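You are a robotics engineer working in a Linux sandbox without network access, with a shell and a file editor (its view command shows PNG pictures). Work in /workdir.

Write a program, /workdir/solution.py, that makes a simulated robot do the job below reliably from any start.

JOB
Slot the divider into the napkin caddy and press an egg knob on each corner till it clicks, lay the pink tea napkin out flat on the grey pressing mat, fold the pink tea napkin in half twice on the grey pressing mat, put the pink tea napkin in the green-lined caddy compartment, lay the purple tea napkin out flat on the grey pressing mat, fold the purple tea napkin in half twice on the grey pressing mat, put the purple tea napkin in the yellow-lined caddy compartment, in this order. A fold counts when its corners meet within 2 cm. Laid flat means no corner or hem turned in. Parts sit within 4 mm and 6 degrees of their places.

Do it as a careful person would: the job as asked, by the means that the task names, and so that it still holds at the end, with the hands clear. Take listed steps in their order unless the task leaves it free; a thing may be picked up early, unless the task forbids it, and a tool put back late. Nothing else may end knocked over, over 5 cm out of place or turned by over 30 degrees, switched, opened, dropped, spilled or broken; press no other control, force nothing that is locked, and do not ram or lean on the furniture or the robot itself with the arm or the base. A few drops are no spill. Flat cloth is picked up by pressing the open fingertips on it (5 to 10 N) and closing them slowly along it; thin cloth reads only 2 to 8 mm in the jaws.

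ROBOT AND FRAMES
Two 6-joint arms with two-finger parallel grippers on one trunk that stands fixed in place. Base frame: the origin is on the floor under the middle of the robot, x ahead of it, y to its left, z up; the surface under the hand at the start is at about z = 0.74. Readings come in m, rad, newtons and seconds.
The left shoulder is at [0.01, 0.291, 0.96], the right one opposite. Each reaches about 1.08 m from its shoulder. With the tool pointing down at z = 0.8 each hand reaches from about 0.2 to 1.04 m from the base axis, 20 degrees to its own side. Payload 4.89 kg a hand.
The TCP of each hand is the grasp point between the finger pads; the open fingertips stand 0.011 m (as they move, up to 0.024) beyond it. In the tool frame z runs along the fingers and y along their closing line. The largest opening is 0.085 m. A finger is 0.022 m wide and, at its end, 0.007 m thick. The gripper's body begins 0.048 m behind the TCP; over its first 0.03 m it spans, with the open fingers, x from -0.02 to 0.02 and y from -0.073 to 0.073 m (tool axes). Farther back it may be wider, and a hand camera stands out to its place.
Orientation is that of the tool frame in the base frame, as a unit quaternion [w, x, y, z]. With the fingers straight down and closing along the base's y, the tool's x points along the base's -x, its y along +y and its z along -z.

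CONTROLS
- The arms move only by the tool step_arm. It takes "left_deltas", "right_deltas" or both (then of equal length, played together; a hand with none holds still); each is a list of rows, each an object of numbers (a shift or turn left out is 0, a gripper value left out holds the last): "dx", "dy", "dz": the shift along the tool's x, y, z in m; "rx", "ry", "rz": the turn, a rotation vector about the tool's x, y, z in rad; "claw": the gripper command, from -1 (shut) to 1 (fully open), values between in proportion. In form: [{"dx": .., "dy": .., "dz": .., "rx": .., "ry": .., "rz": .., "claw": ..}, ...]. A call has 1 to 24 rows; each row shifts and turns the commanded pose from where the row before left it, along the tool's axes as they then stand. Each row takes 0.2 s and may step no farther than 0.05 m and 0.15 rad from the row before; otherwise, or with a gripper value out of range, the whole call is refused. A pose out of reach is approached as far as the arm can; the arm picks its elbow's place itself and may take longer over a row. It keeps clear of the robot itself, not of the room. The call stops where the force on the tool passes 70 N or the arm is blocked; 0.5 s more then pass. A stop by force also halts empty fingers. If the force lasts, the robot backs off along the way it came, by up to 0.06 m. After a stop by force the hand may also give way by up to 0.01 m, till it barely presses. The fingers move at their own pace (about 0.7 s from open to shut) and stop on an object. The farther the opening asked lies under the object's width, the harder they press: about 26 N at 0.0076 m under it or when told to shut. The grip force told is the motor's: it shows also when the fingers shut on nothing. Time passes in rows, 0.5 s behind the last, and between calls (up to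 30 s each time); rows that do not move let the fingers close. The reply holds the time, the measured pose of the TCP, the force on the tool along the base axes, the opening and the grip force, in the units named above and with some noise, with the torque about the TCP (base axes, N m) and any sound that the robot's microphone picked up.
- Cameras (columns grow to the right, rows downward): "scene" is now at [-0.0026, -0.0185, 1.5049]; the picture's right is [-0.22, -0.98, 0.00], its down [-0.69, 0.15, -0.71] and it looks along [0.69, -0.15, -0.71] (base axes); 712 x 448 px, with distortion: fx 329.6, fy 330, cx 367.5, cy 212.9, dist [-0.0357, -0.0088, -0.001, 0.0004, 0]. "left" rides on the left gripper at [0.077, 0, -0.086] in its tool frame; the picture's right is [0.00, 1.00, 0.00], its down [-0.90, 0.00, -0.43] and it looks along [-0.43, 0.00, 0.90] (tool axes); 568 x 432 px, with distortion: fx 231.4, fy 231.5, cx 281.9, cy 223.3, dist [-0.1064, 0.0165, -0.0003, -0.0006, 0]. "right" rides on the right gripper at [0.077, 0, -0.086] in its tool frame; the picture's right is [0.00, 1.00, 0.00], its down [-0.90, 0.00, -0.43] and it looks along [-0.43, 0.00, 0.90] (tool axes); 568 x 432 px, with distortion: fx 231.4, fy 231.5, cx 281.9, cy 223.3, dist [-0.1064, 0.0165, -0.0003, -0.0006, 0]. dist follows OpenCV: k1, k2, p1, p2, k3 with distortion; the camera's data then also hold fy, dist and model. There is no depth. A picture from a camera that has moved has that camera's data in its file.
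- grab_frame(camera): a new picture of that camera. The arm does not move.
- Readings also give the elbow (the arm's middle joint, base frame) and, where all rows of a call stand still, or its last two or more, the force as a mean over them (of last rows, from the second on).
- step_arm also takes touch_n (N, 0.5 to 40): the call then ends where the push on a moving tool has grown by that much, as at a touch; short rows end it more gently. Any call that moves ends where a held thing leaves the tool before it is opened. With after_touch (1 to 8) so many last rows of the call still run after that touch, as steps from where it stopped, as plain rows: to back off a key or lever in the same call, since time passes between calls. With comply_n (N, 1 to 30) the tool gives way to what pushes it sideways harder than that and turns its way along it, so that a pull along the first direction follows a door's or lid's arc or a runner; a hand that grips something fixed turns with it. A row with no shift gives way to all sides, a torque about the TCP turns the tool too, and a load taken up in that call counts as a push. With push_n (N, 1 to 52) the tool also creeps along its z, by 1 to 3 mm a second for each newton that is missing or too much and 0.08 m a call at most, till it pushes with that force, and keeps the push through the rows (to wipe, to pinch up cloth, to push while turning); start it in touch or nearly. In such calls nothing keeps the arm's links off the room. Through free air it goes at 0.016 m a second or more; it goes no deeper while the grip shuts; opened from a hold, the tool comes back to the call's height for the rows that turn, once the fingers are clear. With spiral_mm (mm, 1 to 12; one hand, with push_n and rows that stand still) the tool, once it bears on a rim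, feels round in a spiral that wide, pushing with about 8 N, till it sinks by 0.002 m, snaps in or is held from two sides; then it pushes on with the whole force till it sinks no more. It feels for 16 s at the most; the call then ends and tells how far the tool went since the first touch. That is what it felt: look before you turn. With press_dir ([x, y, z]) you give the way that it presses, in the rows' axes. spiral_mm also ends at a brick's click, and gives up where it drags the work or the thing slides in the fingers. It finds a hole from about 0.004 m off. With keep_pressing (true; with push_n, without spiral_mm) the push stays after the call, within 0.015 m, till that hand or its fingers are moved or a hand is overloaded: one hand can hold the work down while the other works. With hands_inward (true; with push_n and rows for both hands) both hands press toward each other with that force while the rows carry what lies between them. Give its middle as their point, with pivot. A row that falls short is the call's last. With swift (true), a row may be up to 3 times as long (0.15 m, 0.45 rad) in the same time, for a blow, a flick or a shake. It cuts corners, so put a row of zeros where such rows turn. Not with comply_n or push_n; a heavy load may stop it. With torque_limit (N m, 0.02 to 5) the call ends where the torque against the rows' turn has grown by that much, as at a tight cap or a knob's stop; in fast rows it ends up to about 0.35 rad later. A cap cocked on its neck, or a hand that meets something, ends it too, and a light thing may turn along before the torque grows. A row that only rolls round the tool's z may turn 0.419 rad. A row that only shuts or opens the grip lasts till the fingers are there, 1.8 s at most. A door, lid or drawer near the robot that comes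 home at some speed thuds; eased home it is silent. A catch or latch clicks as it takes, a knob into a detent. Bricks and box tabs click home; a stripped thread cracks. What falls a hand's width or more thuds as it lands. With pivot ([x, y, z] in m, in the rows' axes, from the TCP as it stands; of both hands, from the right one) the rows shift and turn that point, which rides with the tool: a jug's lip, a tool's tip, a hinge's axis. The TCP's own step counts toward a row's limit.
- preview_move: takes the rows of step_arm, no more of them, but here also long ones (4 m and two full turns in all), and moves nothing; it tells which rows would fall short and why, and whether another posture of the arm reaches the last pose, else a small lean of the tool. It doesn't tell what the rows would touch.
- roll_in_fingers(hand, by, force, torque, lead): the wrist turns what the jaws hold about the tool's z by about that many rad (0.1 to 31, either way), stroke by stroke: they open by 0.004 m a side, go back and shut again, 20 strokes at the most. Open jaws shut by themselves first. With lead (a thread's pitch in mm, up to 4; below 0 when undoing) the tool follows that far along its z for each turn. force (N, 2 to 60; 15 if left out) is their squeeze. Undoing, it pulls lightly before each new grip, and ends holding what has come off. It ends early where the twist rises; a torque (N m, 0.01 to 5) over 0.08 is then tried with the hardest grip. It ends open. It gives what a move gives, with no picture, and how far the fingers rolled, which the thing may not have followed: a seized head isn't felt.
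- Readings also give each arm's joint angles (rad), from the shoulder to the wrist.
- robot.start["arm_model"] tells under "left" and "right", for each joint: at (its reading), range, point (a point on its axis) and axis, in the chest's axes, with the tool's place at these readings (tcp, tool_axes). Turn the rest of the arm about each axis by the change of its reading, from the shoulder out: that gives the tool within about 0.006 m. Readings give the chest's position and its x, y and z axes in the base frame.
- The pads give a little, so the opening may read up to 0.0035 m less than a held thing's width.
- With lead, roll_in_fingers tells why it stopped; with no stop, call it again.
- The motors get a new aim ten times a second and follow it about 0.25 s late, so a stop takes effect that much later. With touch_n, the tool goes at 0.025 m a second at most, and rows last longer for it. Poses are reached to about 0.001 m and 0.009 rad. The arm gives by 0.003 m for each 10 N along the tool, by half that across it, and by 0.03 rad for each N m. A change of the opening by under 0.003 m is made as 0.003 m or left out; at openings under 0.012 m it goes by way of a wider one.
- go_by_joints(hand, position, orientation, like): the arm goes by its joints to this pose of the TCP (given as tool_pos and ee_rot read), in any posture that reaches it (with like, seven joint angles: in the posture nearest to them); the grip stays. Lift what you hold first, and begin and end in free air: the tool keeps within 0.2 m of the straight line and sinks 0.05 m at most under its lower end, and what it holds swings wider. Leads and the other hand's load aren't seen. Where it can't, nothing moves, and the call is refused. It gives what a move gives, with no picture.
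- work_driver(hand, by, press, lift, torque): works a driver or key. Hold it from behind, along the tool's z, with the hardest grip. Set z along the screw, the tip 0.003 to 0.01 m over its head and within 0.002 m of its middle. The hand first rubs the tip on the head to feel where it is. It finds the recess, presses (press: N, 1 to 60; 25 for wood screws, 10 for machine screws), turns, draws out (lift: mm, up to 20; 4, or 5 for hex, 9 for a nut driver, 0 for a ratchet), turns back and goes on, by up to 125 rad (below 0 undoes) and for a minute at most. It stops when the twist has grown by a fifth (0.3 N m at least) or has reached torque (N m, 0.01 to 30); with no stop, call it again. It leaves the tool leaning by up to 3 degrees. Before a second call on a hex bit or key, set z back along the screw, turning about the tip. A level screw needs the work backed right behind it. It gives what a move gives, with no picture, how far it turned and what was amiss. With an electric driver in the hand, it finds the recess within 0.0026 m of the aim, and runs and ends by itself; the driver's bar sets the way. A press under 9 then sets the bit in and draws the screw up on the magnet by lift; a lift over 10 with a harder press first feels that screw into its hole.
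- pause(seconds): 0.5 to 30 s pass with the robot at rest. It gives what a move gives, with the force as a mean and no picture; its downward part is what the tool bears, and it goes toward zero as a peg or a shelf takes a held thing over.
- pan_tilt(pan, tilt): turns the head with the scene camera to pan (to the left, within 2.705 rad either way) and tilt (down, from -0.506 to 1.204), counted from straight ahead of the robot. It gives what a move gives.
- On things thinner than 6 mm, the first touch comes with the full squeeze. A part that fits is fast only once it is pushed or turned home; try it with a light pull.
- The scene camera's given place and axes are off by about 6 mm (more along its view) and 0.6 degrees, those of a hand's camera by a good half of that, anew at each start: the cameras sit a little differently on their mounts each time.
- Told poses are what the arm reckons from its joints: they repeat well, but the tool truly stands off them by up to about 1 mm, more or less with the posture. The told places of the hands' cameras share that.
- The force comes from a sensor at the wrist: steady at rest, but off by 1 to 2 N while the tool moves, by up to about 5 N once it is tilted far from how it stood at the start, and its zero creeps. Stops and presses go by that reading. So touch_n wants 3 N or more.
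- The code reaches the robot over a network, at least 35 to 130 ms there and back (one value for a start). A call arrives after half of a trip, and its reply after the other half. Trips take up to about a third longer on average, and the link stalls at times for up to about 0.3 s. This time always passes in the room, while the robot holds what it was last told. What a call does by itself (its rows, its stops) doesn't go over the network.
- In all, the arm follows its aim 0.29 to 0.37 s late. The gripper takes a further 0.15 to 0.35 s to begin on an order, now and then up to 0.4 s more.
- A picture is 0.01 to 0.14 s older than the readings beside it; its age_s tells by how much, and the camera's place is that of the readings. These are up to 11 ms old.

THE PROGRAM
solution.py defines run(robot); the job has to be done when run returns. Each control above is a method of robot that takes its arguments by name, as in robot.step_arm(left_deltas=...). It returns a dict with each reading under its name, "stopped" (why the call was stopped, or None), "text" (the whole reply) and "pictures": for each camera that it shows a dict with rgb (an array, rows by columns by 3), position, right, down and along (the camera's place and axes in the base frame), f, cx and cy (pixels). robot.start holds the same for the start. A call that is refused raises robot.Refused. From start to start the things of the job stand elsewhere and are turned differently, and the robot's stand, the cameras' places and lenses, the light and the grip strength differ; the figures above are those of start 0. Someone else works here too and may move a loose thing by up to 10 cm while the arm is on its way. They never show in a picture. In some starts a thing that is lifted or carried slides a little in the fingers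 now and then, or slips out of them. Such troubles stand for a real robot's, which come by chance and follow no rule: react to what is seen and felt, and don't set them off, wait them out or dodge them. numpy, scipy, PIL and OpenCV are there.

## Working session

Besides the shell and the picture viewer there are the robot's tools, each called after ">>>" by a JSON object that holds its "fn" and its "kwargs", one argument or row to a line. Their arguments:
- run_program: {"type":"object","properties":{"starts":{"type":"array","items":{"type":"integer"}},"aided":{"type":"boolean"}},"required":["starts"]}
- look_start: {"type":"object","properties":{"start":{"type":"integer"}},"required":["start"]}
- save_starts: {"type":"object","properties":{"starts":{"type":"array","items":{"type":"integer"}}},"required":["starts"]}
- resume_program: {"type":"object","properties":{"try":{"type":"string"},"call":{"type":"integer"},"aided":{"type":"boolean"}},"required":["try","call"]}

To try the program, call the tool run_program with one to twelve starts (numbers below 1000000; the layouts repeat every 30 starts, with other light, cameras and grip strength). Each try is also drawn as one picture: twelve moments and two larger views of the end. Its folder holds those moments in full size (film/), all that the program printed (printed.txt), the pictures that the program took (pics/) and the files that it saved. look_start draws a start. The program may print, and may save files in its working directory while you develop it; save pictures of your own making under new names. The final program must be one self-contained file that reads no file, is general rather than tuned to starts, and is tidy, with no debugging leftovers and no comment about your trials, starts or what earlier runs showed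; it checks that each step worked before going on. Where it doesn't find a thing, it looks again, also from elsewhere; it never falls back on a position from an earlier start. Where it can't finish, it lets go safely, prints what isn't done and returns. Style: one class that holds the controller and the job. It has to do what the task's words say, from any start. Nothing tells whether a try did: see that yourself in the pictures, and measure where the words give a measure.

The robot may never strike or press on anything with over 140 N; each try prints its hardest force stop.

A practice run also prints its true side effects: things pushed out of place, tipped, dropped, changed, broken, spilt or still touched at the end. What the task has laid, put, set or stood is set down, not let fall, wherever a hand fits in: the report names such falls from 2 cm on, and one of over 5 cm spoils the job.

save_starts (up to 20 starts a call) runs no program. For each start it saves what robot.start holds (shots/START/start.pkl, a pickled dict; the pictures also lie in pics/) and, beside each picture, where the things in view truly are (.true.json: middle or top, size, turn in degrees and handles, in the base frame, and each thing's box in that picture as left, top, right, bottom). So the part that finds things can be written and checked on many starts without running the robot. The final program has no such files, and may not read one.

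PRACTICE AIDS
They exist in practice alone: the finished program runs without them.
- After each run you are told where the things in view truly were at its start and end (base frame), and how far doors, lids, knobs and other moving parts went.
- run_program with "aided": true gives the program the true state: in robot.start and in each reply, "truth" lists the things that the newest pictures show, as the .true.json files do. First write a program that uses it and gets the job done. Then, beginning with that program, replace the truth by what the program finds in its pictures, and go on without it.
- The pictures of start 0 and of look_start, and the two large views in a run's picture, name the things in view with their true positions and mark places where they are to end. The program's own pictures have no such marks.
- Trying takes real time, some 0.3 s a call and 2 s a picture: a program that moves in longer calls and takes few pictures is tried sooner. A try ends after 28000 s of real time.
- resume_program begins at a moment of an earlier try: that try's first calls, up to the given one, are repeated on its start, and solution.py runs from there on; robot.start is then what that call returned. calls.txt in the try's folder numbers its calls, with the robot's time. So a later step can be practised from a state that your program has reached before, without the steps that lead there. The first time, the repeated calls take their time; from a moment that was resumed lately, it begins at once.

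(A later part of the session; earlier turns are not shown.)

```bash
cd /workdir && ls src && wc -l src/*
```

```text
00_head.py
10_motion.py
20_camera.py
30_survey.py
40_assembly.py
50_cloth.py
60_flatten.py
70_fold.py
99_run.py
   88 src/00_head.py
  192 src/10_motion.py
  209 src/20_camera.py
  122 src/30_survey.py
  239 src/40_assembly.py
  198 src/50_cloth.py
  156 src/60_flatten.py
   89 src/70_fold.py
    3 src/99_run.py
 1296 total
```

```bash
cd /workdir && cat src/00_head.py src/10_motion.py src/20_camera.py
```

```text
"""Assemble the napkin caddy, then flatten, fold and stow two tea napkins.

A hand's pose is (x, y, z, yaw, lean, roll): yaw turns the downward tool about
the vertical, lean tips the fingers away from the camera's side, and roll tips
them along their closing line. A frame is (x, y, yaw) on the table.
"""
from collections import namedtuple
from functools import partial
from itertools import chain

import cv2
import numpy as np
from scipy.optimize import least_squares
from scipy.spatial.transform import Rotation

HANDS = ("left", "right")
SIDE = {"left": 1.0, "right": -1.0}
SQUARE = np.array([[1.0, 1], [1, -1], [-1, -1], [-1, 1]])

# Arm and gripper geometry (m).
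SHOULDER = (0.06, 0.42, 0.96)
ARM_SPAN, ARM_OFFSET, WRIST_LINK, TOOL_LENGTH, FLANGE = 0.809, 0.134, 0.1, 0.242, 0.14
WRIST_GAP = 0.094  # between the axes of the two wrists
WALL_GAPS = (0.05, 0.058, 0.072)  # from the wall to the camera, the flange and the wrist
HAND_CAMERA = np.array([0.077, 0.0, -0.086])
JAW, FINGER_HALF, FINGER_THICK = 0.085, 0.011, 0.007
OPEN_TIP, TIP = 0.011, 0.0245  # the fingertips beyond the TCP, open and shut

# The things of the job (m).
TABLE_Z, MAT_Z, MAT_HALF = 0.740, 0.745, 0.19
RIM_Z, LINING_Z, PEG_Z = 0.773, 0.748, 0.7765
CADDY_HALF = (0.206, 0.098)
PEG = (0.196, 0.085)
COMPARTMENT = 0.096
DIVIDER_HALF, DIVIDER_THICK, DIVIDER_Z, DIVIDER_TOP = 0.098, 0.010, 0.772, 0.797
SLOT_RISE = 0.007  # from the mat up to the slots' floor
EGG_Z, EGG_RISE = 0.760, 0.028  # an egg's middle on the mat, and from there up to a peg
EGG_HOLD = 0.015  # the TCP above a held egg's middle
NAPKIN = 0.30
DRAG_RISE = 0.075  # the fingertips over the mat while they drag a napkin

# Ways to take cloth at its edge: the jaws' opening, the outer finger's gap to the
# edge, how much lower it stands than the inner one, the push and the height to come from.
Bite = namedtuple("Bite", "width gap step force hover")
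HEAP_BITE = Bite(0.040, 0.006, 0.0022, 10.0, 0.08)
RUN_BITE = Bite(0.036, 0.006, 0.0014, 12.0, 0.04)
HEM_BITE = Bite(0.026, 0.006, 0.0008, 14.0, 0.03)
FOLD_BITE = Bite(0.026, 0.006, 0.0008, 14.0, 0.03)
DOUBLE_BITE = Bite(0.036, 0.005, 0.0018, 20.0, 0.03)
STOW_BITE = Bite(0.036, 0.005, 0.0036, 14.0, 0.03)
FOLD_INSETS = ((0.02, 0.02), (0.014, 0.025))
FOLD_TILT = (0.75, 0.75)
STOW_TILT = 0.0
MOST_LAYS = 12
LAY_INSET = 0.04
# How the left and the right hand may lean away from each other, the best first.
LEANS = ((0, 0), (0.15, 0.15), (0.27, 0.27), (0.36, 0.36), (0.1, 0.45), (0.45, 0.1),
         (-0.15, 0), (0, -0.15), (-0.3, 0), (0, -0.3))

# Colours as (tint, warmth) against the mat's grey: least and most of each.
COLOURS = {
    "wood": ((-0.32, -0.07), (0.22, 0.70)),
    "grey": ((-0.12, 0.12), (-0.25, 0.18)),
    "green": ((-1.30, -0.45), (-0.20, 0.50)),
    "yellow": ((-1.50, -0.42), (0.62, 2.00)),
    "brown": ((-0.10, 0.25), (0.36, 1.30)),
    "blue": ((-0.40, 0.08), (-1.30, -0.32)),
}


class Job:
    """The controller and the job."""

    class Stuck(Exception):
        """A step cannot be finished."""

    def __init__(self, robot):
        self.robot = robot
        self.reading = robot.start
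        self.aim, self.pose = {}, {}
        for hand in HANDS:
            self.pose[hand] = np.zeros(6)
            self.resync(hand)
        self.mount = {camera: np.zeros(6) for camera in ("scene",) + HANDS}
        self.grey = {camera: np.array([0.05, 0.15]) for camera in self.mount}
        self.heard = set()
        self.table = self.mat = self.caddy = None

    # ------------------------------------------------------------ geometry

    @staticmethod
    def wrap(angle, period=2 * np.pi):
        return (angle + period / 2) % period - period / 2

    @staticmethod
    def heading(angle):
        return np.array([np.cos(angle), np.sin(angle)])

    @staticmethod
    def bearing(vector):
        return float(np.arctan2(vector[1], vector[0]))

    @staticmethod
    def unit(vector):
        return vector / max(np.linalg.norm(vector), 1e-9)

    @staticmethod
    def across(vector):
        return np.array([-vector[1], vector[0]])

    @staticmethod
    def rotation(yaw, lean, roll=0.0):
        return Rotation.from_euler("ZXY", [yaw, roll, np.pi - lean])

    @staticmethod
    def posed(place, z, yaw, lean=0.0, roll=0.0):
        return np.array([place[0], place[1], z, yaw, lean, roll])

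    @staticmethod
    def raised(pose, dz):
        return pose + [0, 0, dz, 0, 0, 0]

    def placed(self, frame, points):
        """Points given in a frame (x, y, yaw) on the table, in the base frame."""
        points = np.array(points, float)
        along = self.heading(frame[2])
        points[..., :2] = frame[:2] + points[..., :1] * along + points[..., 1:2] * self.across(along)
        return points

    def outward(self, hand, point):
        """Bearing of the arm's plane when the hand stands over a point."""
        offset = np.asarray(point[:2]) - [SHOULDER[0], SIDE[hand] * SHOULDER[1]]
        return self.bearing(offset) + SIDE[hand] * np.arcsin(min(ARM_OFFSET / np.linalg.norm(offset), 1.0))

    def skeleton(self, hand, pose):
        """Where the camera, the flange and the wrist's three joints are in a pose."""
        rotation = self.rotation(*pose[3:])
        camera, flange, wrist = pose[:3] + rotation.apply([HAND_CAMERA, [0, 0, -FLANGE], [0, 0, -TOOL_LENGTH]])
        normal = np.append(self.across(self.heading(self.outward(hand, wrist))), 0.0)
        bend = wrist - WRIST_LINK * self.unit(np.cross(flange - wrist, normal))
        return np.array([camera, flange, wrist, bend, bend + SIDE[hand] * ARM_OFFSET * normal])

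    def reachable(self, hand, pose):
        """Whether the arm can take a pose and stays clear of the wall behind the table."""
        joints = self.skeleton(hand, pose)
        if self.table is not None and np.max(joints[:3, 0] + WALL_GAPS) > self.table[:, 0].max():
            return False
        span = np.linalg.norm(joints[-1] - np.array(SHOULDER) * [1, SIDE[hand], 1])
        return 0.2 < span < ARM_SPAN and abs(pose[3] - self.outward(hand, joints[2])) < 2.9

    def apart(self, poses):
        """Whether the two wrists keep clear of each other in these poses."""
        if len(poses) < 2:
            return True
        left, right = (np.vstack([joints[:1], *np.linspace(joints[1:-1], joints[2:], 6)])
                       for joints in (self.skeleton(hand, poses[hand]) for hand in HANDS))
        return np.linalg.norm(left[:, None] - right, axis=2).min() > WRIST_GAP

    def within_reach(self, hand, pose):
        """The pose, drawn toward the shoulder as far as it needs."""
        pose = np.array(pose, float)
        for _ in range(25):
            pose[3] = np.clip(pose[3], *(self.outward(hand, self.skeleton(hand, pose)[2]) + [-2.88, 2.88]))
            if self.reachable(hand, pose):
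                break
            pose[:2] -= 0.01 * self.heading(self.outward(hand, pose))
        return pose

    # -------------------------------------------------------------- motion

    def measured(self, hand):
        w, x, y, z = self.reading[hand + "_ee_rot"]
        return np.array(self.reading[hand + "_tool_pos"]), Rotation.from_quat([x, y, z, w])

    def height(self, hand):
        return self.reading[hand + "_tool_pos"][2]

    def opening(self, hand):
        return self.reading[hand + "_opening"]

    def resync(self, hand):
        """Take the commanded pose to be the measured one."""
        position, rotation = self.aim[hand] = self.measured(hand)
        closing, tool = rotation.apply([[0, 1.0, 0], [0, 0, 1.0]])
        yaw = self.bearing(closing) - np.pi / 2
        yaw = self.pose[hand][3] + self.wrap(yaw - self.pose[hand][3])
        roll = np.arcsin(closing[2])
        lean = np.arctan2(tool[:2] @ self.heading(yaw), -tool[2] / np.cos(roll))
        self.pose[hand] = np.array([*position, yaw, lean, roll])

    def move(self, paths, jaws=None, step=0.048, rest=0, **options):
        """Take each hand through its poses, in step with the other, with one opening of the jaws
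        for all of them or one for each; True if all rows ran."""
        paths = {hand: np.vstack([self.pose[hand], path]) for hand, path in paths.items()}
        legs = np.array([np.diff(path, axis=0) for path in paths.values()])
        counts = np.maximum(np.linalg.norm(legs[..., :3], axis=2) / step,
                            np.linalg.norm(legs[..., 3:], axis=2) / 0.135).max(axis=0)
        counts = np.maximum(np.ceil(counts - 1e-6), 1).astype(int)
        stations = {}
        for hand, path in paths.items():
            parts = [np.linspace(a, b, n + 1)[1:] for a, b, n in zip(path, path[1:], counts)]
            stations[hand] = np.vstack(parts + [path[-1]] * rest)
        counts[-1] += rest
        widths = np.repeat(np.broadcast_to(jaws, len(counts)), counts)
        for part in (slice(first, first + 24) for first in range(0, counts.sum(), 24)):
            if not self.play({hand: rows[part] for hand, rows in stations.items()}, widths[part], options):
                return False
        return True

    def rows(self, start, poses):
        """The rows that lead a tool from a position and rotation through poses."""
        rows = []
        for pose in poses:
            (position, rotation), start = start, (pose[:3], self.rotation(*pose[3:]))
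            shift = rotation.inv().apply(pose[:3] - position)
            turn = (rotation.inv() * start[1]).as_rotvec()
            rows.append(dict(zip(("dx", "dy", "dz", "rx", "ry", "rz"), map(float, [*shift, *turn]))))
        return rows

    def play(self, stations, widths, options):
        """One step_arm call with a row for each station."""
        deltas = {}
        grips = [{} if width is None else {"claw": float(np.clip(2 * width / JAW - 1, -1, 1))} for width in widths]
        for hand, poses in stations.items():
            deltas[hand + "_deltas"] = [dict(row, **grip) for row, grip in zip(self.rows(self.aim[hand], poses), grips)]
            self.pose[hand] = np.array(poses[-1])
            self.aim[hand] = (poses[-1][:3], self.rotation(*poses[-1][3:]))
        self.reading = self.robot.step_arm(**deltas, **options)
        self.heard.update(sound for sound in ("snap",) if sound in self.reading["text"])
        whole = not self.reading["stopped"] and "out of reach" not in self.reading["text"]
        for hand in stations:
            astray = np.linalg.norm(self.measured(hand)[0] - self.aim[hand][0]) > 0.004
            free = np.linalg.norm(self.reading[hand + "_ft_force"]) < 5.0
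            if not whole or (astray and free):
                self.resync(hand)
        return whole

    def arrive(self, hand, pose, jaws=None):
        """Go to a pose and take out what the readings show to be left over."""
        pose = np.array(pose, float)
        self.move({hand: [pose]}, jaws, rest=1)
        for _ in range(3):
            position, rotation = self.measured(hand)
            turn = (rotation.inv() * self.rotation(*pose[3:])).magnitude()
            if np.linalg.norm(position[:2] - pose[:2]) < 0.0005 and turn < 0.007:
                break
            self.aim[hand] = ((position + pose[:3]) / 2, rotation)
            self.move({hand: [pose]}, rest=1)

    def shifted(self, hand, dz):
        return self.raised(self.pose[hand], dz)

    def set_jaws(self, hands, width):
        self.move({hand: [self.pose[hand]] for hand in hands}, width)

    def routes(self, goals, clearance):
        """Ways to poses over a height that clears everything on the table. Two hands that are to
        work close together take their attitudes first and then close in."""
        apart = goals["left"][:2] - goals["right"][:2] if len(goals) > 1 else np.ones(2)
        paths = {}
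        for hand, goal in goals.items():
            start, over = self.pose[hand].copy(), np.array(goal, float)
            start[2], over[2] = max(start[2], clearance), max(over[2], clearance)
            wide = over + SIDE[hand] * np.append(0.05 * self.unit(apart) + [0, 0.12], np.zeros(4))
            stops = (start, wide, over) if np.linalg.norm(apart) < 0.35 else (start, over)
            paths[hand] = [self.within_reach(hand, stop) for stop in stops] + [goal]
        return paths

    def travel(self, goals, jaws=None, clearance=0.90):
        return self.move(self.routes(goals, clearance), jaws, rest=1)

    def parking(self, hand):
        return self.posed((0.46, SIDE[hand] * 0.56), 1.08, 0.0)

    def park(self, hands=HANDS):
        away = {hand: self.parking(hand) for hand in hands
                if np.linalg.norm(self.pose[hand] - self.parking(hand)) > 0.02}
        if away:
            self.travel(away)

    # ------------------------------------------------------------- cameras

    def shoot(self, camera):
        picture = dict(self.robot.grab_frame(camera=camera)["pictures"][camera], name=camera)
        if camera in HANDS:
            picture.update(jaws=self.opening(camera), tool=self.measured(camera))
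        return picture

    def viewpoint(self, hand, target, height, yaw):
        """A pose from which the hand's camera sees a point clear of the fingers."""
        for back in np.arange(0.0, 0.5, 0.01):
            offset = back * self.heading(self.outward(hand, target))
            lean = np.arctan2(offset @ self.heading(yaw), height) - 0.14
            lens = np.append(np.asarray(target[:2]) - offset, MAT_Z + height)
            pose = np.array([*(lens - self.rotation(yaw, lean).apply(HAND_CAMERA)), yaw, lean, 0.0])
            if self.reachable(hand, pose):
                break
        return pose

    def look(self, hand, target, height, yaw):
        empty = self.reading[hand + "_gripper_force"] < 1.0
        self.travel({hand: self.viewpoint(hand, target, height, yaw)}, JAW if empty else None, 0.86)
        return self.shoot(hand)

    def lens(self, picture):
        """The camera's place and axes (rows: right, down, along), with its mount's error taken out."""
        axes = np.array([picture["right"], picture["down"], picture["along"]])
        error = self.mount[picture["name"]]
        return picture["position"] + error[:3] @ axes, Rotation.from_rotvec(error[3:]).as_matrix() @ axes

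    def project(self, picture, points):
        """Pixels of points in the base frame; those outside the lens's field get (-1, -1)."""
        position, axes = self.lens(picture)
        local = (np.asarray(points) - position) @ axes.T
        x, y = (local[..., i] / np.maximum(local[..., 2], 1e-3) for i in (0, 1))
        k1, k2, p1, p2, k3 = picture["dist"]
        r2 = x * x + y * y
        gain = 1 + r2 * (k1 + r2 * (k2 + r2 * k3))
        u = picture["f"] * (x * gain + 2 * p1 * x * y + p2 * (r2 + 2 * x * x)) + picture["cx"]
        v = picture["fy"] * (y * gain + 2 * p2 * x * y + p1 * (r2 + 2 * y * y)) + picture["cy"]
        return np.where((r2 < 3.2)[..., None], np.stack([u, v], axis=-1), -1.0)

    def rays(self, picture, pixels):
        matrix = np.array([[picture["f"], 0, picture["cx"]], [0, picture["fy"], picture["cy"]], [0, 0, 1.0]])
        flat = cv2.undistortPointsIter(np.reshape(pixels, (-1, 1, 2)).astype(float), matrix,
                                       np.asarray(picture["dist"], float), None, None,
                                       (cv2.TERM_CRITERIA_COUNT, 30, 0))[:, 0]
        return np.column_stack([flat, np.ones(len(flat))]) @ self.lens(picture)[1]

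    def on_plane(self, picture, pixels, z):
        """Where the rays of pixels meet the level z."""
        position, rays = self.lens(picture)[0], self.rays(picture, pixels)
        return (position + rays * ((z - position[2]) / rays[:, 2:]))[:, :2].reshape(np.shape(pixels))

    def sample(self, picture, points):
        """The picture's colours at points of the base frame, and which of them are in view."""
        pixels = self.project(picture, points).astype(np.float32)
        u, v = pixels[..., 0], pixels[..., 1]
        rows, columns = picture["rgb"].shape[:2]
        seen = (u > 1) & (u < columns - 2) & (v > 1) & (v < rows - 2)
        if picture["name"] in HANDS:
            aside, below = np.abs(u - picture["cx"]), v - picture["cy"]
            gap = 1700 * picture["jaws"] / 2 - 8
            seen &= (below < np.maximum(8, 0.75 * (aside - gap - 45))) | ((aside < gap) & (below < 120))
        return cv2.remap(picture["rgb"].astype(np.float32), u, v, cv2.INTER_LINEAR), seen

    def chroma(self, picture, rgb):
        """Tint (green to magenta) and warmth (blue to orange), which shade leaves alone."""
        red, green, blue = np.moveaxis(np.log(rgb + 4.0), -1, 0)
        return np.stack([red + blue - 2 * green, red - blue], axis=-1) - self.grey[picture["name"]]

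    def overhead(self, picture, centre, half, z, cell):
        """The picture redrawn as a map of the level z: rows run along y, columns along x."""
        steps = np.arange(-round(half / cell), round(half / cell) + 1) * cell
        x, y = np.meshgrid(centre[0] + steps, centre[1] + steps)
        rgb, seen = self.sample(picture, np.stack([x, y, np.full_like(x, z)], axis=-1))
        rgb = cv2.GaussianBlur(rgb, (0, 0), 0.8)
        return dict(rgb=rgb, chroma=self.chroma(picture, rgb), seen=seen, cell=cell,
                    xy=np.stack([x, y], axis=-1))

    @staticmethod
    def coloured(view, colour):
        low, high = np.array(COLOURS[colour]).T
        within = np.all((view["chroma"] > low) & (view["chroma"] < high), axis=-1)
        return within & view["seen"] & (view["rgb"].max(axis=-1) > 45)

    @staticmethod
    def inside(view, polygon, margin=0.0):
        """The part of a map that lies in a polygon, grown or shrunk by a margin."""
        mask = np.zeros(view["seen"].shape, np.uint8)
        corners = [np.round((polygon - view["xy"][0, 0]) / view["cell"]).astype(np.int32)]
        cv2.fillPoly(mask, corners, 1)
        if margin:
            cv2.polylines(mask, corners, True, int(margin > 0), max(round(2 * abs(margin) / view["cell"]), 1))
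        return mask > 0

    @staticmethod
    def blobs(view, mask, least, smooth=0.0):
        """Connected patches of at least that area and thicker than smooth, largest first."""
        size = 2 * int(smooth / view["cell"] / 2) + 1
        kernel = cv2.getStructuringElement(cv2.MORPH_ELLIPSE, (size, size))
        mask = cv2.morphologyEx(mask.astype(np.uint8), cv2.MORPH_OPEN, kernel)
        count, labels, stats, _ = cv2.connectedComponentsWithStats(mask)
        areas = stats[:, cv2.CC_STAT_AREA] * view["cell"] ** 2
        return [labels == i for i in sorted(range(1, count), key=lambda i: -areas[i]) if areas[i] >= least]

    @staticmethod
    def hull(points):
        return cv2.convexHull(np.asarray(points, np.float32))[:, 0].astype(float)

    @staticmethod
    def box(points):
        """Middle, half sides (the longer first) and bearing of the smallest box round points."""
        centre, size, angle = cv2.minAreaRect(np.asarray(points, np.float32))
        return np.array(centre), np.sort(size)[::-1] / 2, np.radians(angle + 90 * (size[0] < size[1]))

    # ------------------------------------------------- fitting to outlines

    @staticmethod
    def rectangle(centre, half, low, high, weights):
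        """Edges of a rectangle: ends, outward normal, the level that shows from outside and from
        inside, and the mix of red, green and blue that rises outward across them."""
        edges = []
        for normal in np.array([[1.0, 0], [0, 1], [-1, 0], [0, -1]]):
            middle, run = centre + normal * half, normal[::-1] * np.maximum(np.array(half) - 0.015, 0.003)
            edges.append((middle - run, middle + run, normal, low, high, np.array(weights, float)))
        return edges

    def edge_marks(self, picture, frame, edges, reach):
        """Pixels at which the picture shows the edges of a thing that stands near frame."""
        steps = np.linspace(-reach, reach, 41)
        eye = self.lens(picture)[0][:2] - frame[:2]
        eye = np.array([eye @ self.heading(frame[2]), eye @ self.across(self.heading(frame[2]))])
        marks = []
        for start, end, normal, outer, inner, weights in edges:
            z = outer if (eye - start) @ normal > 0 else inner
            local = np.linspace(start, end, 30)[:, None] + steps[:, None] * normal
            points = self.placed(frame, np.concatenate([local, np.full(local.shape[:2] + (1,), z)], axis=-1))
            rgb, seen = self.sample(picture, points)
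            profile = cv2.GaussianBlur((rgb @ weights).astype(np.float32), (0, 0), 1.5, sigmaY=0.01)
            slope = np.gradient(profile, axis=1)
            rows, peak = np.arange(len(slope)), slope[:, 3:-3].argmax(axis=1) + 3
            left, top, right = (slope[rows, peak + i] for i in (-1, 0, 1))
            rise = profile[rows, np.minimum(peak + 6, 40)] - profile[rows, np.maximum(peak - 6, 0)]
            good = seen.all(axis=1) & (rise > 12) & (top > left) & (top > right)
            part = 0.5 * (left - right) / np.minimum(left - 2 * top + right, -1e-6)
            found = points[rows, peak] + part[:, None] * (points[rows, peak + 1] - points[rows, peak])
            if good.sum() >= 4:
                marks.append((picture, self.project(picture, found[good]), z, normal, start @ normal))
        return marks

    def finger_marks(self, picture):
        """Pixels at which a hand's picture shows the inner edges of its two open fingertips."""
        position, rotation = picture["tool"]
        ys = np.outer([1, -1], picture["jaws"] / 2 + np.linspace(-0.012, 0.012, 81))
        points = position + rotation.apply(np.column_stack([0 * ys.ravel(), ys.ravel(), 0 * ys.ravel() + OPEN_TIP]))
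        light = np.log(self.sample(picture, points.reshape(2, 81, 3))[0].sum(axis=-1) + 12)
        edge = np.gradient(cv2.GaussianBlur(light, (0, 0), 2.0, sigmaY=0.01), axis=1).argmin(axis=1)
        return self.project(picture, points.reshape(2, 81, 3)[[0, 1], edge])

    def off_middle(self, picture, pixels):
        """How far the middle between two pixels, at the fingertips, seems to lie aside of the tool's axis."""
        position, rotation = picture["tool"]
        origin, rays = (rotation.inv().apply(part) for part in (self.lens(picture)[0] - position,
                                                                 self.rays(picture, pixels)))
        return np.mean(origin[1] + rays[:, 1] * (OPEN_TIP - origin[2]) / rays[:, 2])

    def fit(self, pictures, frame, edges, reaches, calibrate=()):
        """Refine a thing's frame, and the mounts of the cameras named, on its edges in pictures.
        Returns the frame and how many marks lie on the edges."""
        def misses(values):
            for index, camera in enumerate(calibrate):
                self.mount[camera] = values[3 + 6 * index:9 + 6 * index]
            gaps = [(self.on_plane(picture, pixels, z) - values[:2])
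                    @ self.placed(np.array([0, 0, values[2]]), normal) - offset
                    for picture, pixels, z, normal, offset in marks]
            aside = np.repeat([self.off_middle(*pair) for pair in fingers], 40)
            return np.concatenate(gaps + [aside, values[3:] * 0.15, (values[:3] - frame) * 0.01]) * 1000

        fingers = [(picture, self.finger_marks(picture)) for picture in pictures if calibrate and "tool" in picture]
        values = np.concatenate([frame] + [self.mount[camera] for camera in calibrate])
        for reach in reaches:
            marks = [mark for picture in pictures for mark in self.edge_marks(picture, values[:3], edges, reach)]
            if not marks:
                return frame, 0
            values = least_squares(misses, values, loss="soft_l1", f_scale=reach * 50, x_scale=0.01).x
        return values[:3], int(np.sum(np.abs(misses(values)[:-len(values) - 40 * len(fingers)]) < 2.0))

    def round_outline(self, picture, centre, z, radii, weights):
        """Fit an ellipse to the rim of a round thing at the level z, across which a mix of red, green
        and blue falls. Returns its middle, half axes (the longer first) and bearing, or None."""
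        steps = np.linspace(*radii, 40)
        rays = self.heading(np.linspace(0, 2 * np.pi, 48, endpoint=False)).T
        for _ in range(3):
            points = centre + rays[:, None] * steps[:, None]
            rgb, _ = self.sample(picture, np.concatenate([points, np.full((48, 40, 1), z)], axis=-1))
            profile = cv2.GaussianBlur((rgb @ weights).astype(np.float32), (0, 0), 1.5, sigmaY=0.7)
            if np.median(profile[:, 0] - profile[:, -1]) < 8:
                return None
            rim = points[np.arange(48), np.gradient(profile, axis=1).argmin(axis=1)]
            for keep in (42, 36, 36):
                middle, size, angle = cv2.fitEllipse((1000 * rim).astype(np.float32))
                local = self.placed(np.array([0, 0, -np.radians(angle)]), 1000 * rim - middle)
                rim = rim[np.argsort(np.abs(np.linalg.norm(2 * local / size, axis=1) - 1))[:keep]]
            if not np.linalg.norm(np.array(middle) / 1000 - centre) < radii[1]:
                return None
            centre = np.array(middle) / 1000
        return centre, np.sort(size)[::-1] / 2000, np.radians(angle + 90 * (size[0] < size[1]))
```

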